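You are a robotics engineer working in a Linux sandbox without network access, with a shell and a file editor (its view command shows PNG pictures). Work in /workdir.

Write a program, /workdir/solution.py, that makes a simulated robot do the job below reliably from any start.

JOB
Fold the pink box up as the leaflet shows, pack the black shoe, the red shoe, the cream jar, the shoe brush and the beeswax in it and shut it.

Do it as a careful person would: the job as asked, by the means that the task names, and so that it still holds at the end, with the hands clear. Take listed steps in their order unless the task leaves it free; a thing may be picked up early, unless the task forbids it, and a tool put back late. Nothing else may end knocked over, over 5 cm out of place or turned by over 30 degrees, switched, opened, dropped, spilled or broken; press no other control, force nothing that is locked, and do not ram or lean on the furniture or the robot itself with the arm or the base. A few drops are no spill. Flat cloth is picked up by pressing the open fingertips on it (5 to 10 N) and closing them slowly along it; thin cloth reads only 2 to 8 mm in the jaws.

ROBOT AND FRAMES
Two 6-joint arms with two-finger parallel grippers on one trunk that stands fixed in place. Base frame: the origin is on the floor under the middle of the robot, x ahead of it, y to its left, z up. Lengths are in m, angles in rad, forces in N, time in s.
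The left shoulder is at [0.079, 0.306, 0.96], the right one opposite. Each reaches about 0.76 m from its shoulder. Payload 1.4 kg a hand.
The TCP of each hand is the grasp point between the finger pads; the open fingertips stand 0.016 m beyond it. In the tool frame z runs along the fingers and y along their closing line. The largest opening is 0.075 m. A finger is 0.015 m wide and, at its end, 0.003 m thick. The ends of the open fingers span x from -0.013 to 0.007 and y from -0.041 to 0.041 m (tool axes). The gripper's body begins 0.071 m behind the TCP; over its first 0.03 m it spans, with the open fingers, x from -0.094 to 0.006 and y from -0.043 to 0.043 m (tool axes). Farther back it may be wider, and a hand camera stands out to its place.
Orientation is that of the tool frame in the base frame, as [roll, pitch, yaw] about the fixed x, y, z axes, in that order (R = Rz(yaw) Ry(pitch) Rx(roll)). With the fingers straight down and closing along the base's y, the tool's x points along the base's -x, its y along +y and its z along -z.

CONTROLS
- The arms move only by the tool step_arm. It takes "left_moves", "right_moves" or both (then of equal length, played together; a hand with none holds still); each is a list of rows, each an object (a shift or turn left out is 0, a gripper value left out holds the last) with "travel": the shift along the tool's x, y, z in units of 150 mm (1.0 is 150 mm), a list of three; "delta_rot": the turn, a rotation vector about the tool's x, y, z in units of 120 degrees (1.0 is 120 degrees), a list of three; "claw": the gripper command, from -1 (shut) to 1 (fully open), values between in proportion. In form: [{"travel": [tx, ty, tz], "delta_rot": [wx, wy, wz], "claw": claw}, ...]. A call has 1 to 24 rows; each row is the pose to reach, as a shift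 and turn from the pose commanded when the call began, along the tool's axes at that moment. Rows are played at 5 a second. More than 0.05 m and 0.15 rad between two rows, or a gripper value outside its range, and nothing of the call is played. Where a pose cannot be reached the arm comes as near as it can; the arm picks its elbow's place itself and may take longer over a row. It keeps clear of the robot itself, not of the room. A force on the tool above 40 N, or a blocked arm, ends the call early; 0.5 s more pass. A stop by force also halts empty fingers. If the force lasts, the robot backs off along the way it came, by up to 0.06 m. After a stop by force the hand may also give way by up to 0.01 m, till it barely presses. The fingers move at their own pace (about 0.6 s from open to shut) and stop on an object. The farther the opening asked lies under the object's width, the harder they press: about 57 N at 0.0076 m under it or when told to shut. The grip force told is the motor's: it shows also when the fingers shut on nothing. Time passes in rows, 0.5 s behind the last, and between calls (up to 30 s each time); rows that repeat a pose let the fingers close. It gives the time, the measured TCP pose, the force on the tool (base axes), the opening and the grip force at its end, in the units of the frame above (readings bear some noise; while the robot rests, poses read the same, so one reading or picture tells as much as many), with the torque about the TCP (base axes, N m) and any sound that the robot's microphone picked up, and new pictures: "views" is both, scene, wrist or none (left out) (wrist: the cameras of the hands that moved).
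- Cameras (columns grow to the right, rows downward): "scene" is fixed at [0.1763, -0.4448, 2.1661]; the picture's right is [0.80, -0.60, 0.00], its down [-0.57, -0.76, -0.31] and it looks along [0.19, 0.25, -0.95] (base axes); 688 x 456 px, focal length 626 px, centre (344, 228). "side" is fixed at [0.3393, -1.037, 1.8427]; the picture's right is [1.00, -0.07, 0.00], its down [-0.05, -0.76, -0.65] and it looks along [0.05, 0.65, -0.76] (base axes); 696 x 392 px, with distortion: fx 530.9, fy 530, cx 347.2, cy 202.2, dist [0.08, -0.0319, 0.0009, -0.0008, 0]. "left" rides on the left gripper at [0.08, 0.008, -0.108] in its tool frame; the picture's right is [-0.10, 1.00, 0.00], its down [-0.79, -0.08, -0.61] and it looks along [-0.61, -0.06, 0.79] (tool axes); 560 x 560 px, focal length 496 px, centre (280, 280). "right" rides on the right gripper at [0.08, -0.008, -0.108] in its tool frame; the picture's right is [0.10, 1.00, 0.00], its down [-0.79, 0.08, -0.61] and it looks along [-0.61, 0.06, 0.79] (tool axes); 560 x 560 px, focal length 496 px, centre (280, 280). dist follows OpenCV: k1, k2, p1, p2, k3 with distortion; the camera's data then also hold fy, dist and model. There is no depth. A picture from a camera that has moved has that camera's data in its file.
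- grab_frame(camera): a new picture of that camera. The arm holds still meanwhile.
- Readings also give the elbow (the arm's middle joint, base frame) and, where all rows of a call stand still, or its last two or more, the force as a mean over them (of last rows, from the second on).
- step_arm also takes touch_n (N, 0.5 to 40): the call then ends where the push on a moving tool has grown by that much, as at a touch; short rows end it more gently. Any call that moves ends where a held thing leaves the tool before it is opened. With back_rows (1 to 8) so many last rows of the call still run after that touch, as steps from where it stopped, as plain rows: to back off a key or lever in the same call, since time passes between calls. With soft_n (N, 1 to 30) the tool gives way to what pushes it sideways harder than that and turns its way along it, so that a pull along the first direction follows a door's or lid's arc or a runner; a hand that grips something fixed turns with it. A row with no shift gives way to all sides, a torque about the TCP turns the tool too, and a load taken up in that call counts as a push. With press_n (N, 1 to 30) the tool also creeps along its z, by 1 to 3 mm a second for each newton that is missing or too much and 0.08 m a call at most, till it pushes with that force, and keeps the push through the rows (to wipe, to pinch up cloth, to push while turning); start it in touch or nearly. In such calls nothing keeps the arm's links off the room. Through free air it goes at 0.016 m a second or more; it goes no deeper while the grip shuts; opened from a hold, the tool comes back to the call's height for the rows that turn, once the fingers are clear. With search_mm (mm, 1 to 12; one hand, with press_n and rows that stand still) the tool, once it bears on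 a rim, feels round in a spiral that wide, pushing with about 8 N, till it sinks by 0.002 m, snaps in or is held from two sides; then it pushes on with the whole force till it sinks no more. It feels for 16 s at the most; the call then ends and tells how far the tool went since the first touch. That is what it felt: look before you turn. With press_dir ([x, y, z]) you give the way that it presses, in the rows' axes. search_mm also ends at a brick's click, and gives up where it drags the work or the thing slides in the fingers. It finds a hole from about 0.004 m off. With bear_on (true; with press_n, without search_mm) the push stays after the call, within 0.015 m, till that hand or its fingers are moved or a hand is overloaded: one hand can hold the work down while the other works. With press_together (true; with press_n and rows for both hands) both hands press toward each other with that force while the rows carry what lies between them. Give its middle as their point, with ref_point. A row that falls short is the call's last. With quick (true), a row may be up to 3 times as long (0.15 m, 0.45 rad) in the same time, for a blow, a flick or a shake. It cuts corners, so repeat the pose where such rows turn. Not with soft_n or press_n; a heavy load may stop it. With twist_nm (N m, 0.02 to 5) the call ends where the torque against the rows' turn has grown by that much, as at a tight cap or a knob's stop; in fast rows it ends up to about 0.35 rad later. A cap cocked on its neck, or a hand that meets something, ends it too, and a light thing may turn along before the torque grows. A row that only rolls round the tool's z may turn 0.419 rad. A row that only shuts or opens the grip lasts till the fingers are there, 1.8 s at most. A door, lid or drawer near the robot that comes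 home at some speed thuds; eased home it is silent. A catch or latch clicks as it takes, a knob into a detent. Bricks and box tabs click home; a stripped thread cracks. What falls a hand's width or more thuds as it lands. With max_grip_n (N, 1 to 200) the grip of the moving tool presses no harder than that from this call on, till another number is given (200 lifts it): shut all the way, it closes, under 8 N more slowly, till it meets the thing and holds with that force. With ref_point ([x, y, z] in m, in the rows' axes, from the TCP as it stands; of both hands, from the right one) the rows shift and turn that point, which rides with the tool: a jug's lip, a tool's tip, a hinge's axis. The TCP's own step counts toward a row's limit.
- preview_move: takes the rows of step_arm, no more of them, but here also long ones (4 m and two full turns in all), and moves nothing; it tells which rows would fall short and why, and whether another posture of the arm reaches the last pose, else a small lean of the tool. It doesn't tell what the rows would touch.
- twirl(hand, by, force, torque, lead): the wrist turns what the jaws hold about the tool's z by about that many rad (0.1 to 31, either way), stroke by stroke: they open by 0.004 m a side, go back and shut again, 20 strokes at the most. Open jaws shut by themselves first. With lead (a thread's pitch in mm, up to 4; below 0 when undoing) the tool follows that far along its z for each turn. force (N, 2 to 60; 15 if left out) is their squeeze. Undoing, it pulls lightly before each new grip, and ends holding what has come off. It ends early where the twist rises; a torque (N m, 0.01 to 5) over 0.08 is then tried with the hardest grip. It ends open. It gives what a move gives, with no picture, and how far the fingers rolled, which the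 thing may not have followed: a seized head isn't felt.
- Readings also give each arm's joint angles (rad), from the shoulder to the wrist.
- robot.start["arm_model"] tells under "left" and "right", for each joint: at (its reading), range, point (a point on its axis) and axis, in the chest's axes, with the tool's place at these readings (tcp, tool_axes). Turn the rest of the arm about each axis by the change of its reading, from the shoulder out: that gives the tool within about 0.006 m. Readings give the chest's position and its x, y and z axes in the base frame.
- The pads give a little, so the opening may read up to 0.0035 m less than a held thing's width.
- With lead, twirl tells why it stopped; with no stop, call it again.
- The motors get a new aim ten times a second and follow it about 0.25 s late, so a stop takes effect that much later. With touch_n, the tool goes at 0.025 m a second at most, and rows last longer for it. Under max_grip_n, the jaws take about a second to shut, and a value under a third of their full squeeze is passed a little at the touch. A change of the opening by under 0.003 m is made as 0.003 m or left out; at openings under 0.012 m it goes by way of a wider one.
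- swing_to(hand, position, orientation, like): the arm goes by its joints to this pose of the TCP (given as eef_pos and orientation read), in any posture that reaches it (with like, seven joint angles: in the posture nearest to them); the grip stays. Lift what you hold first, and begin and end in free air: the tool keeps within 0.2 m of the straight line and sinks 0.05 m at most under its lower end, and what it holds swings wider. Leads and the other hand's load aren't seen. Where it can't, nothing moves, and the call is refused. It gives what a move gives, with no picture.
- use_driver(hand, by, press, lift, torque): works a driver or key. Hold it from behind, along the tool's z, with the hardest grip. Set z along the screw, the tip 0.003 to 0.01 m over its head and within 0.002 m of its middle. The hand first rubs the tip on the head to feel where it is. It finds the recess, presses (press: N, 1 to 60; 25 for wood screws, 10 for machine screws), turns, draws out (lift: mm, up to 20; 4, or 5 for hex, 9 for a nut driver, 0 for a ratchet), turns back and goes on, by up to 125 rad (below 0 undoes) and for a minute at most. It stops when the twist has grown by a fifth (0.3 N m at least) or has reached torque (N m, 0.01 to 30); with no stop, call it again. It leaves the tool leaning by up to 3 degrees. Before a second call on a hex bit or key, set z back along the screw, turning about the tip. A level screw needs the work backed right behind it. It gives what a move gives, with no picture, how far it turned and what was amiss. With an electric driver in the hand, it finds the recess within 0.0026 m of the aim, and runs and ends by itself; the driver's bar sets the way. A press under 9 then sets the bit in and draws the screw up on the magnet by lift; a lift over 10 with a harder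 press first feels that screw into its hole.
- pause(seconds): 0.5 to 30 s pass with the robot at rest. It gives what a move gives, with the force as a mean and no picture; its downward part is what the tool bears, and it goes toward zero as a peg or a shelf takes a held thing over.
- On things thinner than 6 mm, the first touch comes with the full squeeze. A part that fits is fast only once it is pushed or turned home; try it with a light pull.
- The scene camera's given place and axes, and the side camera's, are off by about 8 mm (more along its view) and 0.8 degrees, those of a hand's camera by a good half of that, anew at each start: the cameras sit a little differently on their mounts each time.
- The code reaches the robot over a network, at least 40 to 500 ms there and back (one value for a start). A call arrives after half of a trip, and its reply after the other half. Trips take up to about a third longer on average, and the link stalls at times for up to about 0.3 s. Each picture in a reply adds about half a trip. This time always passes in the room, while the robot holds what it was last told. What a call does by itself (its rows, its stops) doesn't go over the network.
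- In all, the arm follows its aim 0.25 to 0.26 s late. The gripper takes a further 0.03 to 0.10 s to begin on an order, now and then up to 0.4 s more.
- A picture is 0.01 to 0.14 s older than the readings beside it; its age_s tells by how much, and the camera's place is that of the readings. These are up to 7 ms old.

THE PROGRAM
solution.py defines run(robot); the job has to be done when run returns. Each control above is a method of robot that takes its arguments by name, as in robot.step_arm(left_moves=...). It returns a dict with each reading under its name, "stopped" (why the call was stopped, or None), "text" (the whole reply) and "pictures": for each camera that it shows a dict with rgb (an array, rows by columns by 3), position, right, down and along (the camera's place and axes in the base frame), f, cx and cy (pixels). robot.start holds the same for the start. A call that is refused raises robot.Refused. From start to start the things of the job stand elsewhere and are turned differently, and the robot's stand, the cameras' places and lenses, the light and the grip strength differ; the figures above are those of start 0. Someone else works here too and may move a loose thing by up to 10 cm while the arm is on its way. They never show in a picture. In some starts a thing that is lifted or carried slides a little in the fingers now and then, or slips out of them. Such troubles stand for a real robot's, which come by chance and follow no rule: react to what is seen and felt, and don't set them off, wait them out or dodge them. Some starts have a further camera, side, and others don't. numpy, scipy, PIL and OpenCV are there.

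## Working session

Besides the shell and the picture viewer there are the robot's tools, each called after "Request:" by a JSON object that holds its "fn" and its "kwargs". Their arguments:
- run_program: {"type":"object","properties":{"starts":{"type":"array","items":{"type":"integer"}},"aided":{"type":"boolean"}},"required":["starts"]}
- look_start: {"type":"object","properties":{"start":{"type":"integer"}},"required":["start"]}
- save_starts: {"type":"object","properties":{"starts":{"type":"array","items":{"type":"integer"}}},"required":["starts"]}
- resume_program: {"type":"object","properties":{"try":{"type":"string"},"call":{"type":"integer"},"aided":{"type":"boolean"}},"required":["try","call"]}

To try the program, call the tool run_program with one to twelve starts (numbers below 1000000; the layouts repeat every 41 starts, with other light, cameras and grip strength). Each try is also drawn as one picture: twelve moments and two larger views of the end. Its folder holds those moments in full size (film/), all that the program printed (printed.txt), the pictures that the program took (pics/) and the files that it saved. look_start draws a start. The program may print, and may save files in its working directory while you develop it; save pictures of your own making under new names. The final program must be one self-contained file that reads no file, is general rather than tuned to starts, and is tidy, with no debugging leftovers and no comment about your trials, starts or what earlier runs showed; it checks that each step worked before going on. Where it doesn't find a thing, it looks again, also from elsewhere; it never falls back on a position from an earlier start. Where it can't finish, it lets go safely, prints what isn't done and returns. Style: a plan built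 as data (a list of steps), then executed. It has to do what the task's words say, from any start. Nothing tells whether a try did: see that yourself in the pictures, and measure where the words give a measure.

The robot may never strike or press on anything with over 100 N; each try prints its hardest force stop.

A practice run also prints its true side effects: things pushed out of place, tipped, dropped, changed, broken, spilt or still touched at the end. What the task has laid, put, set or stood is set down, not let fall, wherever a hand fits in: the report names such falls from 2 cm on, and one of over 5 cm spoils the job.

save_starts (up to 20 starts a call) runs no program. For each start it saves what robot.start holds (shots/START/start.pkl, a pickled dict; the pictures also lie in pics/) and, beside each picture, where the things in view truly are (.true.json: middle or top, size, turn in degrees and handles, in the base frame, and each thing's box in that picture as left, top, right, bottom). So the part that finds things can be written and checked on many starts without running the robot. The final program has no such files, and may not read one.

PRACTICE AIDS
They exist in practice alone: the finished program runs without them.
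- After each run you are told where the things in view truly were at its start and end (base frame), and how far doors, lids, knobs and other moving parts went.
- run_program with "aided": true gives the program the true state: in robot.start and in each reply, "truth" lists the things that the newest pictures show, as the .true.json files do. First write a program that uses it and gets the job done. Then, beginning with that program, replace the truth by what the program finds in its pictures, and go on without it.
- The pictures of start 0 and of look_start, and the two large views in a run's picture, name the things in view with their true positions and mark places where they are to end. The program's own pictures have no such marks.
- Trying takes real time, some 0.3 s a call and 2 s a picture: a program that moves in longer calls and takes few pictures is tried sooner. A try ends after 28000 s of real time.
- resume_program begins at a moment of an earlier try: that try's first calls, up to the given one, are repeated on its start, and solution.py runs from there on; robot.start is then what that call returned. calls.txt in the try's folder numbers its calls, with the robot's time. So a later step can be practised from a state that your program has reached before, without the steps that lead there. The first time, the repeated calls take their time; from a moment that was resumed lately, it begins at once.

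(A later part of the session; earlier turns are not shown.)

```bash
cd /workdir && cat src/g_fold.py
```

```text
# ---------------------------------------------------------------- folding

def check_box(cell, hands, *ways):
    """Make sure from close by, else from above, that the box has not been moved, and let the ways follow it."""
    world, before = cell.world, cell.world.box()
    world.doubt_box(2, 0.7)
    seen = any(world.see_box(cell.look(hand)) > 0.6 for hand in hands) or world.see_box(cell.look("scene")) > 0.5
    print("  check", hands, seen, apart(world.box(), before))  #D
    expect(seen and (apart(world.box(), before) < (12, 4)).all(), "the box is not where it was")
    for way in ways:
        way.follow(before, world.box())


def take_hold(hold):
    hold.arm.move(hold.at(45), hold.at(28))
    hold.arm.settle(1.5)
    hold.arm.move(*hold.prelude(), hold.at(8), hold.at(3), hold.at(0), *[hold.at(0, 1)] * 3, step=10)
    show("hold", hold)
    expect(length(hold.miss()) < 12 and hold.arm.gap() > 1, "the hand did not get hold of the box")


def let_go(hold):
    hold.arm.move(*[hold.at(0)] * 3, hold.at(15), hold.at(60), step=15)


def take_places(cell, way, hold=None):
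    """Bring the working hand over its place, and let the other one hold the box."""
    park(cell, OTHER[way.arm.hand])
    travel(way.arm, Pose(way.outline()[0].tool, OPEN))
    if hold:
        travel(hold.arm, hold.at(60))
        check_box(cell, [hold.arm.hand, way.arm.hand], way, hold)
        take_hold(hold)
    check_box(cell, [way.arm.hand] + ([hold.arm.hand] if hold else []), way)


@contextlib.contextmanager
def in_place(cell, way, hold=None):
    take_places(cell, way, hold)
    yield way.arm
    if hold:
        let_go(hold)
    park(cell, OTHER[way.arm.hand])


def swept(angles, name, *stages, without=()):
    """The box's points at all stages of a crease's turn."""
    fixed = set(PANELS) - set(family(name))
    return np.concatenate([surface(angles, without)] + [surface({**angles, name: stage}, fixed) for stage in stages])


class SideStroke(Finger):
    """The outer finger's pad lifts a side wall by its edge."""

    WIDTH, YIELD, FIRM, LEAN, GAP = 41.1, 5.7, 11.0, 4.0, 74.0

    def beside(self, height, force=(0, 0), off=5.0):
        return self.at(self.WIDTH + off, height - CARD / 2, self.LEAN, self.GAP, force)

    def along_arc(self, angle, rest, overlap, most):
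        """The pose with the wall at an angle, its edge so far up the pad, and the force that this takes."""
        need = self.YIELD * np.clip((angle - rest) / (18 + 0.4 * rest), 0, 1)
        inward = min(most, max(need, 2.0) / max(sin(angle), 0.01))
        lift = (need - inward * sin(angle)) / max(cos(angle), 0.3)
        x, z = self.WIDTH * cos(angle) + CARD / 2 * sin(angle), self.WIDTH * sin(angle) - CARD / 2 * cos(angle)
        return self.at(x, z - overlap, self.LEAN, self.GAP, (-inward, lift))

    def outline(self):
        return [self.beside(60), self.along_arc(0, 0, 0, self.FIRM), self.along_arc(24, 0, 0, self.FIRM),
                self.along_arc(45, 5, 3, 8), self.along_arc(70, 5, 3, 8)]


def lift_side_ways(angles, name):
    frame, outward = crease_frame(angles, name), np.sign(CREASE[name][0, 3])
    strokes = [SideStroke(frame, sense, pitch) for sense in (1, -1) for pitch in (-30, -20, -10, 0, 10, 20)]
    holding = holds([(-outward * x, 0) for x in (20, 45, 70)], (-35, -15, 0, 15, 35), (2 * outward, 0, -23))
    return [(Ways(strokes, surface(angles, family(name))), Ways(holding, swept(angles, name, 70)))]


def touch_table(finger, above, down):
    """Set the fingertip on the table, and take the height read there for the table's."""
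    finger.arm.move(above)
    finger.arm.settle()
    finger.arm.move(Pose(down.tool, down.gap, at=down.at), down, step=5)
    if -1.5 < finger.miss()[2] < 5:
        finger.frame = shift(z=finger.miss()[2]) @ finger.frame


def meet_edge(stroke, force):
    """Push the finger against the flap's edge, and take the place where it stops for the edge's. Tells if it does stop."""
    touch_table(stroke, stroke.beside(10), stroke.beside(0, (0, -2)))
    stroke.arm.move(stroke.beside(0, (-3, -3), 0), stroke.beside(0, (-force, -2), 0), step=6)
    if length(stroke.miss()[:2]) > 16:
        return False
    stroke.frame = shift(*np.clip(stroke.miss()[:2], -10, 10)) @ stroke.frame
    stroke.arm.move(stroke.beside(0, (-force, -2), 0), step=6)
    show("anch", stroke)
    return True


def lift_side(cell, name, stroke, hold):
    """A first, short stroke leaves the edge a little off the table, so that the second gets under it."""
    with in_place(cell, stroke, hold) as arm:
        frame = stroke.frame
        cell.world.set_angle(name, 0, 15)
        for angle in range(10, 39, 4) if meet_edge(stroke, stroke.FIRM) else ():
            arm.move(stroke.along_arc(angle, 0, 0, stroke.FIRM), step=3)
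            show(angle, stroke)
            if stroke.push()[0] > -6:
                arm.move(stroke.at(10, 30, stroke.LEAN, stroke.GAP))
            if stroke.place()[1] > stroke.WIDTH * sin(23) - CARD / 2:
                break
        stroke.frame = frame
        arm.move(stroke.beside(12), step=12)
        if not meet_edge(stroke, 8):
            arm.move(stroke.beside(0))
        arm.move(*[stroke.along_arc(angle, 5, 3, 8) for angle in range(10, 71, 5)], step=3)
        show("up", stroke)
        lifted = stroke.push()[0] < -2.5
        stroke.frame = frame
        arm.move(stroke.at(stroke.place()[0], 35, stroke.LEAN, stroke.GAP), stroke.beside(35), stroke.beside(60), step=10)
        expect(lifted, f"the {name} slipped off the finger")
        cell.world.set_angle(name, 43, 5)


class Clamp(Finger):
    """The jaws take a raised flap from its free edge and turn it round its crease; the table holds the rest flat."""

    RADIUS, PEAK = 18.0, 152.0

    def around(self, angle, inner=0.0, outer=0.0, back=0.0, press=0.0):
        """The tool in line with the flap at an angle, the pads so far to its inner and outer side."""
        radius = self.RADIUS + back
        return self.at(radius * cos(angle) + outer * sin(angle), radius * sin(angle) - outer * cos(angle),
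                       90 - angle, inner + outer, (0, -press))

    def astride(self, back=0.0):
        return self.around(80, 8, 39, back)

    def outline(self):
        return [self.astride(60), self.astride(-6), self.around(110), self.around(self.PEAK, press=3)]


def bend_side_ways(angles, name):
    frame = crease_frame(angles, name)
    clamps = [Clamp(frame, sense, pitch) for sense in (1, -1) for pitch in (-40, -30, -20, -10, 0, 10, 20)]
    return [(Ways(clamps, surface(angles, family(name))), None)]


def bend_side(cell, name, clamp):
    """Bend a side far over, so that it springs back to upright. Jaws that have only its rim take it again, deeper."""
    back = np.clip(20 * sin(cell.world.angle(name)) - clamp.RADIUS, -9, 0)
    with in_place(cell, clamp) as arm:
        arm.move(clamp.astride(60), clamp.astride(30))
        arm.settle(1.5)
        arm.move(clamp.astride(back))
        show("astride", clamp)
        cell.world.set_angle(name, 0, 30)
        arm.move(*[clamp.around(80, 8, outer, back) for outer in (30, 22, 14)])
        for _ in range(3):
            arm.move(*[clamp.around(80, half, half, back) for half in (8, 4, 0, 0, 0)])
            show("clamped", clamp)
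            expect(arm.squeeze() or arm.gap() > 1, f"the {name} is not between the jaws")
            arm.move(*[clamp.around(angle, press=3) for angle in np.linspace(85, clamp.PEAK, 11)], turn=7)
            expect(arm.squeeze() or arm.gap() > 1, f"the {name} slipped from the jaws")
            if arm.gap() < 4 and clamp.place()[1] < 17.5:
                cell.call("pause", seconds=7)
                cell.creased.add(name)
            show("over", clamp)
            arm.move(*[clamp.around(angle) for angle in range(135, 84, -10)], *[clamp.around(85, 12, 12)] * 3)
            if name in cell.creased:
                break
            back = -2
        for crease in family(name):
            cell.world.set_angle(crease, 85 if crease == name else -13, 4)
        arm.move(clamp.around(85, 12, 12, 60))
        show("rel", clamp)


def mix(before, after, share):
    return {name: angle + (after[name] - angle) * share for name, angle in before.items()}


class Grip(Way):
    """The jaws take a flap and lead it from where it stands over a peak, and back to where it will rest.

    With no pitch the tool points at the crease, else partly along it. To spare the wrist it may start rolled ahead
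    of the flap, which the jaws then bring round as they shut.
    """

    def __init__(self, name, stages, sense, pitch, ahead, spot, play):
        self.name, self.spot, self.pitch, self.sense, self.ahead, self.play = name, spot, pitch, sense, ahead, play
        self.start, self.peak, self.rest = stages
        self.taken = {**self.start, name: self.start[name] + ahead}
        self.turn = rz(pitch) @ pose_of(np.c_[(0, sense, 0), (0, 0, -sense), (-1, 0, 0)])
        self.frame, self.cost = np.eye(4), ahead / 15

    def at(self, angles, play=0.0, back=0.0):
        lead, pivot = max(self.taken[self.name] - angles[self.name], 0), 8 * cos(self.pitch)
        flap = self.frame @ crease_frame(angles, self.name) @ ry(-angles[self.name]) @ shift(*self.spot)
        return Pose(flap @ shift(pivot) @ ry(-lead) @ shift(-pivot) @ self.turn @ shift(z=-TIP - back), 2 * play + 0.5 * lead)

    def through(self, before, after, count):
        return [self.at(mix(before, after, share)) for share in np.linspace(0, 1, count)]

    def outline(self):
        return [self.at(self.start, self.play, 50), self.at(self.start, self.play), *self.through(self.taken, self.peak, 4),
                self.at(self.rest, 10, 50)]


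def grip_ways(angles, name, peak, places, play, touched, holding, held=()):
    """Ways to grip a flap at places given as (pitch, spot), and to hold the box meanwhile."""
    peak = {**angles, **peak}
    rest = {**mix(peak, angles, 0.6), name: 0.635 * (peak[name] - 11)}
    grips = [Grip(name, (angles, peak, rest), sense, pitch, ahead, spot, play)
             for sense in (1, -1) for pitch, spot in places for ahead in (0, 25, 50)]
    stages = [mix(angles, peak, share) for share in (0, 0, 0, 1 / 3, 2 / 3, 1)] + [rest]
    return [(Ways(grips, [surface(stage, touched) for stage in stages]),
             Ways(holding, np.concatenate([surface(stage, held) for stage in stages[2:6]])))]


def ear_ways(angles, name):
    outward, up = np.sign(CREASE[name][0, 3]), np.sign(crease_frame(angles, name)[2, 1])
    places = [(up * pitch, (33 - 6 * cos(pitch), up)) for pitch in (60, 75, 90, 105, 120)]
    spots = [(-outward * x, y) for x, y in ((65, 0), (80, 175), (0, 200), (70, -125))]
    side = PANELS[name][0]
    return grip_ways({**angles, side: 88}, name, {name: 153}, places, 17, (name, side), holds(spots, (-45, 0, 45, 90), (0, 0, -8)))


def wing_ways(angles, name):
    up = np.sign(CREASE[name][0, 3])
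    places = [(up * pitch, (16 + 8 * sin(pitch), up * 18 * sin(pitch))) for pitch in (20, 40, 55, 70, 85)]
    return grip_ways(angles, name, {name: 150, "back wall": min(angles["back wall"], 30)}, places, 13, [name], front_pinches(-75, -40, 0, 40, 75), FRONT)


def flap_ways(angles, name):
    places = [(pitch, (15 + 6 * abs(sin(pitch)), 85 * np.sign(pitch) * (abs(pitch) > 35))) for pitch in range(-75, 76, 15)]
    return grip_ways(angles, name, {name: 118, "back wall": min(angles["back wall"], 20)}, places, 13, [name], front_pinches(-75, -40, 0, 40, 75), FRONT)


def turn_flap(cell, name, grip, hold):
    with in_place(cell, grip, hold) as arm:
        arm.move(*[grip.at(grip.start, grip.play, 50)] * 2, grip.at(grip.start, grip.play, 30))
        arm.settle(1.5)
        arm.move(*[grip.at(grip.start, play) for play in (grip.play, 9, 4)], *grip.through(grip.start, grip.taken, 5),
                 *[grip.at(grip.taken)] * 3, step=10)
        show("clamped", grip)
        expect(arm.squeeze(), f"the {name} is not between the jaws")
        cell.world.set_angle(name, 40, 20)
        arm.move(*grip.through(grip.taken, grip.peak, 12), turn=7)
        expect(arm.squeeze(), f"the {name} slipped from the jaws")
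        cell.call("pause", seconds=5)
        cell.creased.add(name)
        show("over", grip)
        arm.move(*grip.through(grip.peak, grip.rest, 6), *[grip.at(grip.rest, 10)] * 2, grip.at(grip.rest, 10, 50), turn=7)
        show("rel", grip)
        for crease in lineage(name):
            cell.world.set_angle(crease, grip.rest[crease], 5)


class Roll(Finger):
    """The inner fingertip lifts the front wall by the inner wall's edge, pushes it over and presses it down inside."""

    WIDTH, TORQUE, BACK, GAP, LEAN = 87.6, 270.0, 2.7, 55.0, -2.0
    TOP, TOP_WIDTH = 41.1, 6.6

    def tip(self, x, z, force=(0, 0), gap=GAP, lean=LEAN):
        return self.at(x, z, lean, gap, force, inner=True)

    def beside(self, height, force=(0, 0), off=5.0):
        return self.tip(self.WIDTH + self.BACK + off, height - CARD / 2, force)

    def rising(self, angle, overlap, rest=None, peak=45):
        """The three panels rise as one, their edge so far up the finger's back; rest is where they spring back to."""
        need = np.interp(angle, (0, 22, 40, 85), (0, 300, 310, 220)) / self.WIDTH
        inward = min(8.0, max(need, 2.0) / max(sin(angle), 0.01))
        if rest:
            need *= np.clip((angle - rest) / (peak - rest), 0, 1)
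            inward = need / sin(angle)
        lift = (need - inward * sin(angle)) / max(cos(angle), 0.3)
        x, z = self.WIDTH * cos(angle) + CARD / 2 * sin(angle), self.WIDTH * sin(angle) - CARD / 2 * cos(angle)
        return self.tip(x + self.BACK + 0.17 * overlap, z - overlap, (-inward, lift))

    def tipping(self, angle, overlap, more=0.0):
        """The front wall stands against the sides, and the inner wall tips over by an angle."""
        radius = self.WIDTH - self.TOP - overlap
        along, across = np.array([-sin(angle), cos(angle)]), np.array([-cos(angle), -sin(angle)])
        x, z = (self.BACK, self.TOP) + radius * along - CARD / 2 * across
        force = np.interp(angle, (0, 28, 90), (0, 255, 210)) / radius + more
        ease = np.interp(angle, (45, 80), (0, 1))
        return self.tip(x + 2 * ease, z, (1.3 * ease - force * cos(angle), -force * sin(angle)))

    def tipped(self):
        """The angle to which the finger has tipped the inner wall."""
        x, z = self.place() - (self.BACK, self.TOP)
        return bearing(z, -x)

    def astride(self, gap, z, press=0.0):
        """The jaws lie round the doubled wall."""
        return self.tip(-4.5 - max(gap - 9, 0) / 2, z, (0, -press), gap, 0)

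    def outline(self):
        return [self.beside(60), self.rising(0, 0), self.rising(45, 3), self.tipping(28, 8), self.tipping(60, 8),
                self.tip(-30, 31, (1, -10), 42, 0), self.tip(-8, 5, (0, -22), 0, 0)]


def roll_ways(angles, name):
    frame = crease_frame(angles, name)
    rolls = [Roll(frame, sense, pitch) for sense in (1, -1) for pitch in (-30, -20, -10, 0, 10, 20)]
    holding = holds([(x, 45) for x in (-35, 0, 35)], (70, 90, 110), (0, -3, -22))
    return [(Ways(rolls, surface(angles, FRONT)), Ways(holding, swept(angles, name, 90)))]


def loosen_front(roll):
    """Each stroke leaves the edge higher, so that the next gets farther under it."""
    arm, frame = roll.arm, roll.frame
    meet_edge(roll, 7)
    arm.move(*[roll.rising(angle, 0) for angle in (6, 12, 18, 20, 18, 12, 6)], roll.beside(4, (-2, 0), 0), roll.beside(4), step=4)
    show("rel", roll)
    roll.frame = frame
    meet_edge(roll, 5)
    arm.move(*[roll.rising(angle, 3) for angle in range(5, 46, 5)], step=5)
    show(45, roll)
    expect(roll.push()[0] < -1.5, "the front wall slipped off the finger")
    arm.move(*[roll.rising(angle, 3, 20) for angle in range(40, 9, -10)], step=10)


def raise_front(roll, rest, bent):
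    """Stand the front wall up from the angle at which it rests, and tip the inner wall over from how far it is bent."""
    arm, overlap = roll.arm, 9 + 0.16 * bent
    arm.move(roll.beside(6), step=10)
    arm.move(*[roll.rising(angle, overlap, rest, rest + 22) for angle in (*range(12, 61, 4), *range(65, 96, 5))], step=8)
    show(95, roll)
    for last in range(30, 91, 15):
        arm.move(*[roll.tipping(angle, 9) for angle in (last - 10, last - 5, last)], step=5)
        show(("tip", last, "%.0f" % roll.tipped()), roll)
        for more in (1.5, 3, 4.5):      # where the ears hold the wall back, the push must stay square to it
            if roll.tipped() < last - 10:
                arm.move(*[roll.tipping(roll.tipped() + lead, 9, more) for lead in (4, 8, 12)], step=5)
                show(("more", more, "%.0f" % roll.tipped()), roll)
        arm.cell.world.set_angle("wall top", max(0.635 * (roll.tipped() - 22), bent), 7)
        expect(last <= bent + 20 or length(roll.push()) > 3, "the inner wall slipped off the finger")
        expect(roll.tipped() > last - 18, "the inner wall is caught on an ear")


def latch_front(cell, roll):
    """Press the inner wall down, pinch it home, and push it down under a light grip till its tabs click."""
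    arm, clicks = roll.arm, cell.clicks
    for x, z, force in ((-30, 36, 8), (-30, 31, 10), (-28, 25, 10), (-26, 19, 9), (-23, 13, 7), (-23, 13, 10), (-23, 13, 13)):
        arm.move(roll.tip(x, z, (1, -force), 42, 0), step=4)
        show(("down", z), roll)
        if roll.place()[1] < 17:
            break
    expect(roll.place()[1] < 26, "the inner wall does not go down into the box")
    for gap in (26, 20, 14):
        arm.move(*[roll.tip(1.5 - gap, 10, (0, 0), gap, 0)] * 2, step=4)
    for grip in (15, 13, 16, 14, 18, 12):
        with contextlib.suppress(Stuck):
            if arm.gap() > 10:
                arm.move(*[roll.astride(0, 10)] * 6, *[roll.astride(0, 5, 22)] * 4, step=4, max_grip_n=200)
                show("pinched", roll)
            if cell.clicks < clicks + 2:
                arm.move(*[roll.astride(0, 10)] * 2, *[roll.astride(20, 13)] * 4, step=4)
                arm.move(*[roll.astride(0, 13)] * 8, step=4, max_grip_n=grip)
                arm.move(*[roll.astride(0, 5, 22)] * 4, step=4)
                show(("pushed", grip, arm.reading("grasp_force")), roll)
        if cell.clicks >= clicks + 2:
            for crease, angle in (("front wall", 90), ("wall top", 80), ("inner wall", 100)):
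                cell.world.set_angle(crease, angle, 0.05)
            break
    arm.move(roll.astride(0, 6), *[roll.astride(28, 8)] * 4, step=4, max_grip_n=200)
    expect(cell.clicks >= clicks + 2, "the inner wall's tabs did not click into their slots")
    arm.move(roll.astride(28, 70))
    show("rel", roll)


def roll_front(cell, name, roll, hold):
    world = cell.world
    rest, bent = world.angle(name), max(world.angle("wall top"), 0)
    with in_place(cell, roll, hold):
        world.set_angle(name, 20, 30)
        if rest < 14:
            loosen_front(roll)
        for end in ENDS:
            world.set_angle(f"{end} side", 88, 5)
        raise_front(roll, max(rest, 18), bent)
        latch_front(cell, roll)


class LidStroke(Finger):
    """The back of the shut fingers goes under the edge of the lid's flap and raises lid and back wall."""

    WIDTH, TILT, MOST = 201.5, 8.0, 96.0

    def beside(self, height):
        return self.at(self.WIDTH + 12, height, 30, 0.0)

    def under(self, angle, rest=0.0):
        """The edge lies on the fingers' back at an angle; rest is where the lid springs back to."""
        need, overlap = np.interp(angle, (rest, rest + 26, 100), (0, 260, 220)) / self.WIDTH, 20.0
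        lean, slant = np.interp(angle, (20, 80), (30, 10)), max(angle, 35)
        x = self.WIDTH * cos(angle) + 6 - overlap * sin(lean)
        return self.at(x, self.WIDTH * sin(angle) - overlap * cos(lean), lean, 0.0, (-need * cos(90 - slant), need * sin(90 - slant)))

    def outline(self):
        return [self.beside(70), self.beside(3)] + [self.under(angle) for angle in (10, 35, 60, 80, self.MOST)]


def raise_lid_ways(angles, name):
    frame = crease_frame(angles, name)
    strokes = [LidStroke(frame, sense, pitch, along) for sense in (1, -1) for pitch in (-30, -15, 0, 15) for along in (-60, 0, 60)]
    return [(Ways(strokes, surface(angles, family(name))),
             Ways(front_pinches(-60, 0, 60, height=15), swept({**angles, "lid": 22}, name, 20, 45, 70, 86, without=FRONT)))]


def raise_lid(cell, name, stroke, hold):
    """The holding hand tips the box, so that the lid's edge comes off the table."""
    with in_place(cell, stroke, hold) as arm:
        toe = hold.frame @ shift(y=-72.2)
        hold.arm.move(hold.at(0, 1).moved(toe @ rx(stroke.TILT) @ inverse(toe)), turn=2)
        show("tilt", hold)
        arm.move(*[stroke.beside(70)] * 2, stroke.beside(25))
        arm.settle(1.5)
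        arm.move(stroke.beside(3), stroke.under(7), step=8)
        show("under", stroke)
        cell.world.set_angle(name, 0, 30)
        arm.move(*[stroke.under(angle) for angle in range(10, 35, 4)], step=10)
        show(34, stroke)
        expect(stroke.push()[0] < -0.7, "the fingers did not get under the lid")
        hold.arm.move(hold.at(0, 1), turn=2)
        arm.move(*[stroke.under(angle) for angle in np.arange(36, stroke.MOST + 1, 4)], step=16)
        show("top", stroke)
        cell.call("pause", seconds=3)
        arm.move(*[stroke.under(angle, 54) for angle in range(92, 41, -5)], step=20)
        arm.move(Pose(shift(z=50) @ arm.goal.tool))
        show("back", stroke)
        cell.world.set_angle(name, 42, 15)
        cell.world.set_angle("lid", 1, 2)
```

```bash
cd /workdir && cat src/h_pack.py src/k_run.py
```

```text
# ---------------------------------------------------------------- handling the things

SLOTS = {"black shoe": (47, -24, 0), "red shoe": (47, 32, 0), "cream jar": (-82, -20, 0),
         "shoe brush": (-62, 40, 0), "beeswax": (-35, -20, 90)}
HOVER, HOPELESS = 80.0, -8.0


class Grasp(Way):
    """The jaws take a thing across, pitched along it. If they come skewed or tilted, they turn it their way as they shut."""

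    def __init__(self, name, across, pitch, along, skew=0, tilt=0, play=15):
        long, wide, high = THINGS[name]
        self.frame, self.kind = np.eye(4), (across % 180 * (long > wide), pitch, along)
        self.width = long if abs(sin(across)) > 0.9 else wide
        self.gap = min(self.width / cos(skew) + 2 * play, OPEN)
        spot = shift(z=max(high / 2, 14, 12 + self.gap / 2 * abs(sin(tilt)))) @ rz(across) @ shift(along)
        hand = DOWN @ ry(pitch) @ shift(z=10 - TIP)
        self.held, self.turn = spot @ hand, rz(skew) @ spot @ rx(tilt) @ hand
        self.cost = abs(pitch) / 10 + abs(skew) / 4 + abs(tilt) / 3 + abs(along) / 6 + (15 - play) / 4 + (self.width > wide)

    def at(self, height, gap):
        return Pose(self.frame @ shift(z=height) @ self.turn, gap)

    def outline(self):
        return [self.at(height, self.gap) for height in (HOVER, 35, 0)]


@functools.cache
def grasps(name, plain):
    """The ways to pick a thing up, plain or of all kinds, and the ways to set it down."""
    long, wide, _ = THINGS[name]
    turns = range(0, 360, 30 if long == wide else 90 if long < 60 else 180)
    choices = list(itertools.product(turns, range(-45, 46, 15), (0,) if plain or name != "shoe brush" else (0, -17, 17)))
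    skews = (0,) if long == wide else (0, -15, 15, -30, 30)
    manners = itertools.product(skews, (0,) if plain else (0, -12, 12, -24, 24), (15,) if plain else (15, 5))
    picks = [Grasp(name, *choice, *manner) for manner in manners for choice in choices]
    return Ways(picks, NOTHING), [Grasp(name, *choice, play=1) for choice in choices]


class Transfers:
    """The ways in which either hand can pick a thing up, to choose from for a goal."""

    def __init__(self, cell, name, obstacles):
        for plain in (True, False):
            picks, places = grasps(name, plain)
            found = {arm: picks.open_to(arm, cell.things[name], obstacles, -3 if plain else 4) for arm in cell.arms.values()}
            self.hope = max((room - pick.cost for options in found.values() for pick, room, _ in options), default=-np.inf)
            if self.hope > 8:
                break
        self.allowance = np.clip(8 - self.hope, 0, 30)      # a thing that is hard to take is taken all the same
        self.options, self.easy = [], False
        for arm, options in found.items():
            best = {pick.kind: (room, pick.given(arm, cell.things[name])) for pick, room, _ in reversed(options)}
            if best:
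                self.options.append((arm, best, Ways([place for place in places if place.kind in best], NOTHING)))
            self.easy |= plain and any(abs(pick.kind[1]) <= 15 and room > 7 for room, pick in best.values())

    def best(self, goal, obstacles, least, spare):
        """The best score above the least, and the pick and the place that have it."""
        best = least, []
        for arm, picks, places in self.options:
            for place, room, _ in places.open_to(arm, goal, obstacles, spare):
                its_room, pick = picks[place.kind]
                score = min(min(room, its_room) - pick.cost + self.allowance, room)
                if score > best[0]:
                    best = score, [pick, place.given(arm, goal)]
        return best


def look_for(cell, view, name, expected):
    """A thing's pose near where it is expected, turned as little from that as can be. A grazing view tells nothing."""
    score, seen = see_thing(view, cell.world, name, [expected[:2, 3]], 26, expected[2, 3] - TABLE)
    print("  look", name, "%.2f" % score, None if seen is None else place_of(seen) - place_of(expected), "%.0f" % steepness(cell.world.camera(view)[:3, 3], expected[:3, 3]))  #D
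    if score > LIKELY[name] and steepness(cell.world.camera(view)[:3, 3], expected[:3, 3]) > 38:
        return shift(*seen[:3, 3]) @ rz(place_of(expected)[2] + wrap(place_of(seen)[2] - place_of(expected)[2], min(LOOKS[name][3], 180)))


def aim_at(cell, view, name, pick):
    """Make sure that the thing still lies where the pick expects it, and let the pick follow it."""
    seen = look_for(cell, view, name, pick.frame)
    if seen is None:
        del cell.things[name]
    else:
        cell.things[name] = seen
    expect(seen is not None and (apart(seen, pick.frame) < (20, 20)).all(), f"the {name} is not where it was")
    pick.frame = seen


def pick_up(cell, name, pick):
    arm = pick.arm
    park(cell, OTHER[arm.hand])
    aim_at(cell, peek(arm, apply(pick.frame, (0, 0, 15)), pick.at(HOVER, OPEN).tool), name, pick)
    travel(arm, pick.at(HOVER, pick.gap))
    arm.move(pick.at(45, pick.gap))
    if steepness(apply(arm.tool(), EYE), pick.frame[:3, 3]) > 45:
        aim_at(cell, cell.look(arm.hand), name, pick)
        arm.move(pick.at(40, pick.gap))
    arm.settle(1.5)
    arm.move(pick.at(0, pick.gap), step=12)
    show("astride", pick)
    expect(pick.miss()[2] < 6, f"the fingers came down on the {name}")
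    arm.move(*[pick.at(0, 0.0)] * 7, max_grip_n=20)
    show("gripped", pick)
    expect(0.68 * pick.width < arm.gap() < pick.width + 9, f"the {name} is not between the jaws")
    arm.load = apply(inverse(pick.held), thing_points(name))
    arm.move(pick.at(15, 0.0), pick.at(50, 0.0), step=15, holding=True)


def set_down(cell, name, place):
    """Lower the thing to its place, allowing for how it has slid in the jaws. Tells whether it is seen to lie there."""
    arm, goal = place.arm, place.frame
    travel(arm, place.at(50, 0.0))
    arm.settle(1.5)
    expect(arm.gap() > 10, f"the {name} slipped from the jaws")
    held = arm.tool() @ inverse(place.held)
    held = box_at(*place_of(held)) @ shift(z=held[2, 3] - TABLE)
    seen = look_for(cell, cell.look(arm.hand), name, held)
    if seen is not None:
        slid, turned = apply(inverse(arm.tool()), seen[:3, 3]) - apply(inverse(arm.tool()), held[:3, 3]), apart(seen, held)[1]
        if abs(slid[1]) < 5 and turned < 16 and max(length(slid), turned) > 3:
            place.frame = goal @ inverse(seen) @ held
    cell.things[name] = goal
    arm.move(place.at(40, 0.0), place.at(10, 0.0), place.at(-2, 0.0), step=10, holding=True)
    show("down", place)
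    expect(place.miss()[2] < 13, f"the {name} did not come down to its place")
    gap = arm.gap() + 10
    arm.move(*[place.at(-1, gap)] * 3, max_grip_n=200)
    arm.load = None
    arm.move(place.at(35, gap), place.at(HOVER, gap), step=15)
    seen = look_for(cell, cell.look(arm.hand), name, goal)
    if seen is not None and (apart(seen, goal) < (20, 25)).all():
        cell.things[name] = seen
        return True
    return False


def slots(cell, name, box):
    """A thing's places in the box: one, or two while it is empty. At the first the shoes lie to the left."""
    ends = [np.sign(pose[0, 3] * SLOTS[other][0]) for other, pose in cell.packed.items()][:1]
    x, y, yaw = SLOTS[name]
    return [box @ shift(x * end, y, CARD) @ rz(yaw) for end in ends or np.copysign(1, box[1, 0]) * np.array([1, -1])]


def take_stock(cell):
    """Count as packed what lies in the folded box, near enough to its place there."""
    box = cell.world.box()
    for name, pose in list(cell.things.items()) if cell.world.angle("inner wall") > 80 else ():
        if any((apart(pose, slot, min(LOOKS[name][3], 180)) < (22, 28)).all() for slot in slots(cell, name, box)):
            cell.packed[name] = shift(z=CARD) @ inverse(box) @ box_at(*place_of(cell.things.pop(name)))


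def transfer(cell, name, pick, place):
    """Take a thing into the box or to another place on the table; if it will not go there, take it back."""
    pick_up(cell, name, pick)
    del cell.things[name]
    try:
        if set_down(cell, name, place):
            take_stock(cell)
    except (Stuck, cell.robot.Refused):
        cell.things.pop(name, None)
        if pick.arm.load is not None and pick.arm.gap() > 10:
            set_down(cell, name, pick)
        raise
    cell.put_aside.add(name)


class Drag(Hold):
    """Shut fingertips press on a thing that cannot be taken where it lies, and draw it toward the table's middle."""

    def drawn(self, height, share=0.0):
        return self.at(height, share).moved(shift(*60 * self.frame[:3, 0]))

    def outline(self):
        return [self.at(HOVER), self.at(35), self.at(5), self.drawn(5), self.drawn(HOVER)]


def ways_out(cell, name):
    """The way to drag a thing, if it has room to come along and has not been dragged enough."""
    (x, y, _), obstacles = place_of(cell.things[name]), cell.obstacles(name)
    frame = box_at(x, y, bearing(380 - x, -y / 3))
    drawn = apply(cell.things[name], thing_points(name)) + 55 * frame[:3, 0]
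    if cell.drawn.count(name) > 1 or cKDTree(obstacles[obstacles[:, 2] > TABLE + 8]).query(drawn)[0].min() < 8:
        return []
    drags = Ways([Drag((6, 0), roll, lean, (2, 0, -3), 0.0) for roll in range(0, 360, 30) for lean in range(-45, 46, 15)], NOTHING)
    options = [(room - drag.cost, [drag.given(arm, frame)])
               for arm in cell.arms.values() for drag, room, _ in drags.open_to(arm, frame, obstacles)]
    return max(options, key=lambda option: option[0], default=(0, []))[1]


def draw_out(cell, name, drag):
    arm = drag.arm
    park(cell, OTHER[arm.hand])
    travel(arm, drag.at(HOVER))
    arm.move(drag.at(40))
    arm.settle(1.5)
    for height in range(THINGS[name][2] - 3, 0, -4):
        arm.move(drag.at(height), step=6)
        show(("drag", height), drag)
        if arm.push()[2] < -2:
            break
    arm.move(drag.at(height, 1), drag.drawn(height, 1), step=6)
    show("drawn", drag)
    arm.move(drag.drawn(height), drag.drawn(HOVER), step=12)
    cell.things[name] = shift(*45 * drag.frame[:3, 0]) @ cell.things[name]
    cell.drawn.append(name)


def unhem(cell, name, least=HOPELESS):
    """Draw a thing out if the jaws can hardly take it where it lies."""
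    if name in cell.things and Transfers(cell, name, cell.obstacles(name)).hope < least:
        for drag in ways_out(cell, name):
            draw_out(cell, name, drag)
            survey(cell)


class Space:
    """The part of the table that the box and the hands are going to need."""

    def __init__(self, cell, boxes, poses=()):
        points = surface(cell.world.angles(), lowest=0)
        floor = np.r_[points[points[:, 2] < 50, :2], grid(range(-100, 101, 25), range(-50, 51, 25))]
        floor = apply(np.array([cell.world.box(), *boxes]), np.c_[floor, np.zeros(len(floor))])[..., :2]
        self.floor, self.poses = cKDTree(floor.reshape(-1, 2)), stack(poses) if poses else None

    def room(self, points):
        """How much room a thing, given as points, leaves."""
        room = self.floor.query(points[:, :2])[0].min() - 14
        return room if self.poses is None else min(room, hand_clearance(self.poses.tool, self.poses.gap, points).min() - 6)


def ways_aside(cell, name, space):
    """The pick and place that take a thing out of a space: far from the table's middle, but in easy reach."""
    obstacles = cell.obstacles(name)
    goals = box_at(*grid(np.arange(cell.near_edge + 34, 600, 25), np.arange(cell.left_edge - 34, -600, -25), range(0, 180, 30)).T)
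    points = apply(goals, thing_points(name)[::3])
    crowding = np.maximum(45 - cKDTree(obstacles).query(points, distance_upper_bound=50)[0].min(1), 0)
    reach = np.min([length(goals[:, :2, 3] - foot[:2, 3]) for foot in FOOT.values()], 0)
    costs = np.maximum(400 - length(goals[:, :2, 3] - (390, 0)), 0) / 15 + crowding / 4 + np.maximum(abs(reach - 340) - 120, 0) / 8
    usable = (cell.inside_table(points).min(1) > 8) & (crowding < 25) & (space.floor.query(points[..., :2], distance_upper_bound=30)[0].min(1) > 24)
    transfers, best = Transfers(cell, name, obstacles), (-np.inf, [])
    for i in sorted(np.flatnonzero(usable), key=costs.__getitem__):
        if min(transfers.hope + transfers.allowance, 14) - costs[i] <= best[0]:
            break
        if space.room(points[i]) > 10:
            score, ways = transfers.best(goals[i], obstacles, max(best[0] + costs[i], 0), -10)
            best = max(best, (min(score, 14) - costs[i] if ways else -np.inf, ways), key=lambda option: option[0])
    if best[1]: print("== aside", name, "%.0f" % best[0], best[1][0].arm.hand, place_of(cell.things[name]), place_of(best[1][1].frame))  #D
    return best[1]


def make_room(cell, space):
    """Put aside what lies in a space; tells whether anything did."""
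    rooms = {name: space.room(apply(pose, thing_points(name))) for name, pose in cell.things.items()}
    crowding = sorted((name for name in rooms if rooms[name] < 0), key=rooms.get, reverse=True)
    for name in crowding:
        unhem(cell, name)
        ways = ways_aside(cell, name, space)
        expect(ways, f"there is no place to put the {name} aside")
        transfer(cell, name, *ways)
    return bool(crowding)


# ---------------------------------------------------------------- the plan

EASY, POOR, PATIENCE = 12.5, 4.0, 8         # scores of ways, and setbacks that one stage may have


class Fold:
    """A step that turns a crease, and maybe others along with it, to some angle at least. It may need another step first."""

    def __init__(self, name, ways, act, least, after=None, along=()):
        self.name, self.ways, self.act, self.least, self.after, self.creases = name, ways, act, least, after, (name, *along)

    def done(self, cell):
        return min(map(cell.world.angle, self.creases)) >= self.least

    def ready(self, cell):
        return self.after is None or self.after.done(cell)

    def planner(self, cell):
        return functools.partial(arrange, cell, self.ways(cell.world.angles(), self.name))

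    def perform(self, cell, ways):
        make_room(cell, Space(cell, [], [pose for way in ways for pose in way.outline()]))
        self.act(cell, self.name, *ways)
        survey(cell)
        expect(self.done(cell), f"the {self.name} did not stay folded")


class Crease(Fold):
    """A fold that keeps only if it has once been led far past its place."""

    def done(self, cell):
        return self.name in cell.creased and super().done(cell)


class Pack:
    """A step that puts a thing into the box. One that lies out of easy reach is brought nearer first."""

    def __init__(self, name):
        self.name = name

    def done(self, cell):
        return self.name in cell.packed

    def ready(self, cell):
        return self.name in cell.things

    def planner(self, cell):
        if not self.ready(cell):
            return lambda box, least: (least, [])
        transfers = Transfers(cell, self.name, cell.obstacles(self.name))
        without_box = Transfers(cell, self.name, np.r_[cell.fixtures, cell.loose_points(self.name)])
        drags = ways_out(cell, self.name) if without_box.hope < HOPELESS else []
        if drags:
            return lambda box, least: (EASY, drags)
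        inside = np.r_[surface(cell.world.angles()), cell.contents()]
        handy = transfers.easy or self.name in cell.put_aside
        nearer = functools.cache(lambda: ways_aside(cell, self.name, Space(cell, [])))

        def plan(box, least):
            goal, obstacles = slots(cell, self.name, box)[0], np.r_[cell.fixtures, apply(box, inside)]
            score, ways = transfers.best(goal, obstacles, least, 12)
            if without_box.hope > transfers.hope + 3:       # where it is now, the box is in the hand's way
                its_score, its_ways = without_box.best(goal, obstacles, score, 12)
                if its_ways and sweep(its_ways[0].arm, stack(its_ways[0].outline()), obstacles)[0].min() > 10:
                    return its_score, its_ways
            return (score, ways) if (score > EASY and not transfers.allowance) or handy or not nearer() else (EASY, nearer())

        return plan

    def perform(self, cell, ways):
        (draw_out if isinstance(ways[0], Drag) else transfer)(cell, self.name, *ways)
        survey(cell)


class Calibrate:
    """A step that gives an arm its bearings, and with it the camera over the table."""

    def __init__(self, hand):
        self.hand = hand

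    def done(self, cell):
        return cell.arms[self.hand].calibrated

    def perform(self, cell):
        survey(cell, surroundings=True)
        calibrate(cell, self.hand)
        survey(cell, surroundings=True)


class Unhem:
    """A step that gets a thing out of an awkward place while the flat blank leaves room for that. Shoes are hard to hold askew."""

    def __init__(self, name):
        self.name = name

    def done(self, cell):
        return self.name in cell.in_reach

    def perform(self, cell):
        cell.in_reach.add(self.name)
        for _ in range(2):
            unhem(cell, self.name, 9 if self.name.endswith("shoe") else HOPELESS)


def setbacks_at(cell, box):
    return sum((apart(box, other) < (35, 20)).all() for other in cell.setbacks)


def choose_station(cell, planners):
    """The pose of the box at which the open steps are easiest, allowing for what it takes to get it there."""
    here, points = cell.world.box(), surface(cell.world.angles(), lowest=0)[::2]
    things = [cKDTree(apply(pose, thing_points(name))) for name, pose in cell.things.items()]
    routes, best = Routes(cell), [-np.inf, None]

    def cost(box):
        way, overhang = apart(box, here), -cell.inside_table(apply(box, SLABS["base"])).min()
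        in_the_way = sum(thing.query(apply(box, points), distance_upper_bound=30)[0].min() < 30 for thing in things)
        moving = 0.15 + way[0] / 1000 + way[1] / 300 + 0.1 * in_the_way
        lid_away = max(box[0, 1], 0)
        return moving * (box is not here) + max(overhang, 0) / 300 + 0.5 * lid_away + 0.15 * setbacks_at(cell, box) ** 2

    def consider(boxes):
        for its_cost, box in sorted(zip(map(cost, boxes), boxes), key=lambda option: option[0]):
            worth, feasible = len(planners) - its_cost, False
            for step, planner in planners.items():
                if worth <= best[0]:
                    break
                score, ways = planner(box, POOR)
                worth -= 1 - min((score - POOR) / 12, 1) ** 2
                feasible |= bool(ways) and step.ready(cell)
            else:
                if feasible and worth > best[0] and (box is here or routes.to(box) is not None):
                    best[:] = worth, box

    def with_room(places):
        boxes = box_at(*places.T)
        return list(boxes[box_room(cell, boxes) > 15])

    consider([here] + with_room(grid(range(300, 501, 40), range(-120, 121, 60), range(-180, 180, 30))))
    if best[0] < 0.35:
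        consider(with_room(grid(range(260, 521, 20), range(-240, 241, 40), range(-180, 180, 15))))
    for steps in ((20, 30, 15), (10, 15, 7.5)):
        if best[1] is not None and best[1] is not here:
            consider(with_room(place_of(best[1]) + grid(*[(-each, 0, each) for each in steps])))
    expect(best[1] is not None, "there is no place for the box at which the arms can go on")
    print("== station", place_of(best[1]), "%.2f" % best[0])  #D
    return best[1]


def in_turn(cell, steps):
    steps[0].perform(cell)


def easiest_first(cell, steps):
    """Do one of a stage's open steps, after moving the box if none is easy where it is."""
    def best_here():
        options = [(*planner(cell.world.box(), 0.0), step) for step, planner in planners.items() if step.ready(cell)]
        return max(options, key=lambda option: min(option[0], EASY + 4), default=(0, [], None))

    planners, cell.station = {step: step.planner(cell) for step in steps}, cell.world.box()
    score, ways, step = best_here()
    if score < EASY or setbacks_at(cell, cell.station) > 1:
        cell.station = choose_station(cell, planners)
        bring_box(cell, cell.station)
        planners = {step: step.planner(cell) for step in steps}
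        score, ways, step = best_here()
    expect(ways, "the arms cannot reach what is to be done")
    note(step, score, ways)  #D
    step.perform(cell, ways)


LIFTS = [Fold(f"{end} side", lift_side_ways, lift_side, 25) for end in ENDS]
PLAN = [
    ("calibrate the arms", in_turn, [Calibrate(hand) for hand in HANDS]),
    ("bring the things within reach", in_turn, [Unhem(name) for name in THINGS]),
    ("fold up the sides", easiest_first, LIFTS + [Crease(lift.name, bend_side_ways, bend_side, 72, after=lift) for lift in LIFTS]),
    ("fold the four ears in", easiest_first,
     [Crease(f"{end} {which} ear", ear_ways, turn_flap, 70) for which in ("front", "back") for end in ENDS]),
    ("fold the front wall up, over and into its slots", easiest_first, [Fold("front wall", roll_ways, roll_front, 75, along=["inner wall"])]),
    ("raise the back wall with the lid", easiest_first, [Fold("back wall", raise_lid_ways, raise_lid, 20)]),
    ("fold the lid's wings in", easiest_first, [Crease(f"{end} wing", wing_ways, turn_flap, 75) for end in ENDS]),
    ("fold the lid's flap in", easiest_first, [Crease("lid flap", flap_ways, turn_flap, 45)]),
    ("pack the things", easiest_first, [Pack(name) for name in THINGS]),
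    ("shut the lid", easiest_first, [Fold("lid", shut_ways, shut_lid, 80, along=["back wall"])]),
]


def finish(cell, advance, steps):
    """Work at a stage till all its steps are seen to be done, or patience runs out. Tells which."""
    cell.setbacks, troubles = [], (Stuck, cell.robot.Refused)
    for _ in range(len(steps) + PATIENCE):
        if all(step.done(cell) for step in steps):
            break
        try:
            advance(cell, [step for step in steps if not step.done(cell)])
        except troubles as trouble:
            print("Setback:", trouble)
            cell.setbacks.append(cell.station)
            withdraw(cell)
            with contextlib.suppress(*troubles):
                survey(cell)
    return all(step.done(cell) for step in steps)


def run(robot):
    cell = Cell(robot)
    cell = begin(robot)  #D
    for index, (title, advance, steps) in enumerate(PLAN):
        if skip(cell, index, title): continue  #D
        if not finish(cell, advance, steps):
            withdraw(cell)
            print("Not done:", "; ".join(stage[0] for stage in PLAN[index:]))
            return
    print("The box is folded, packed and shut.")
```

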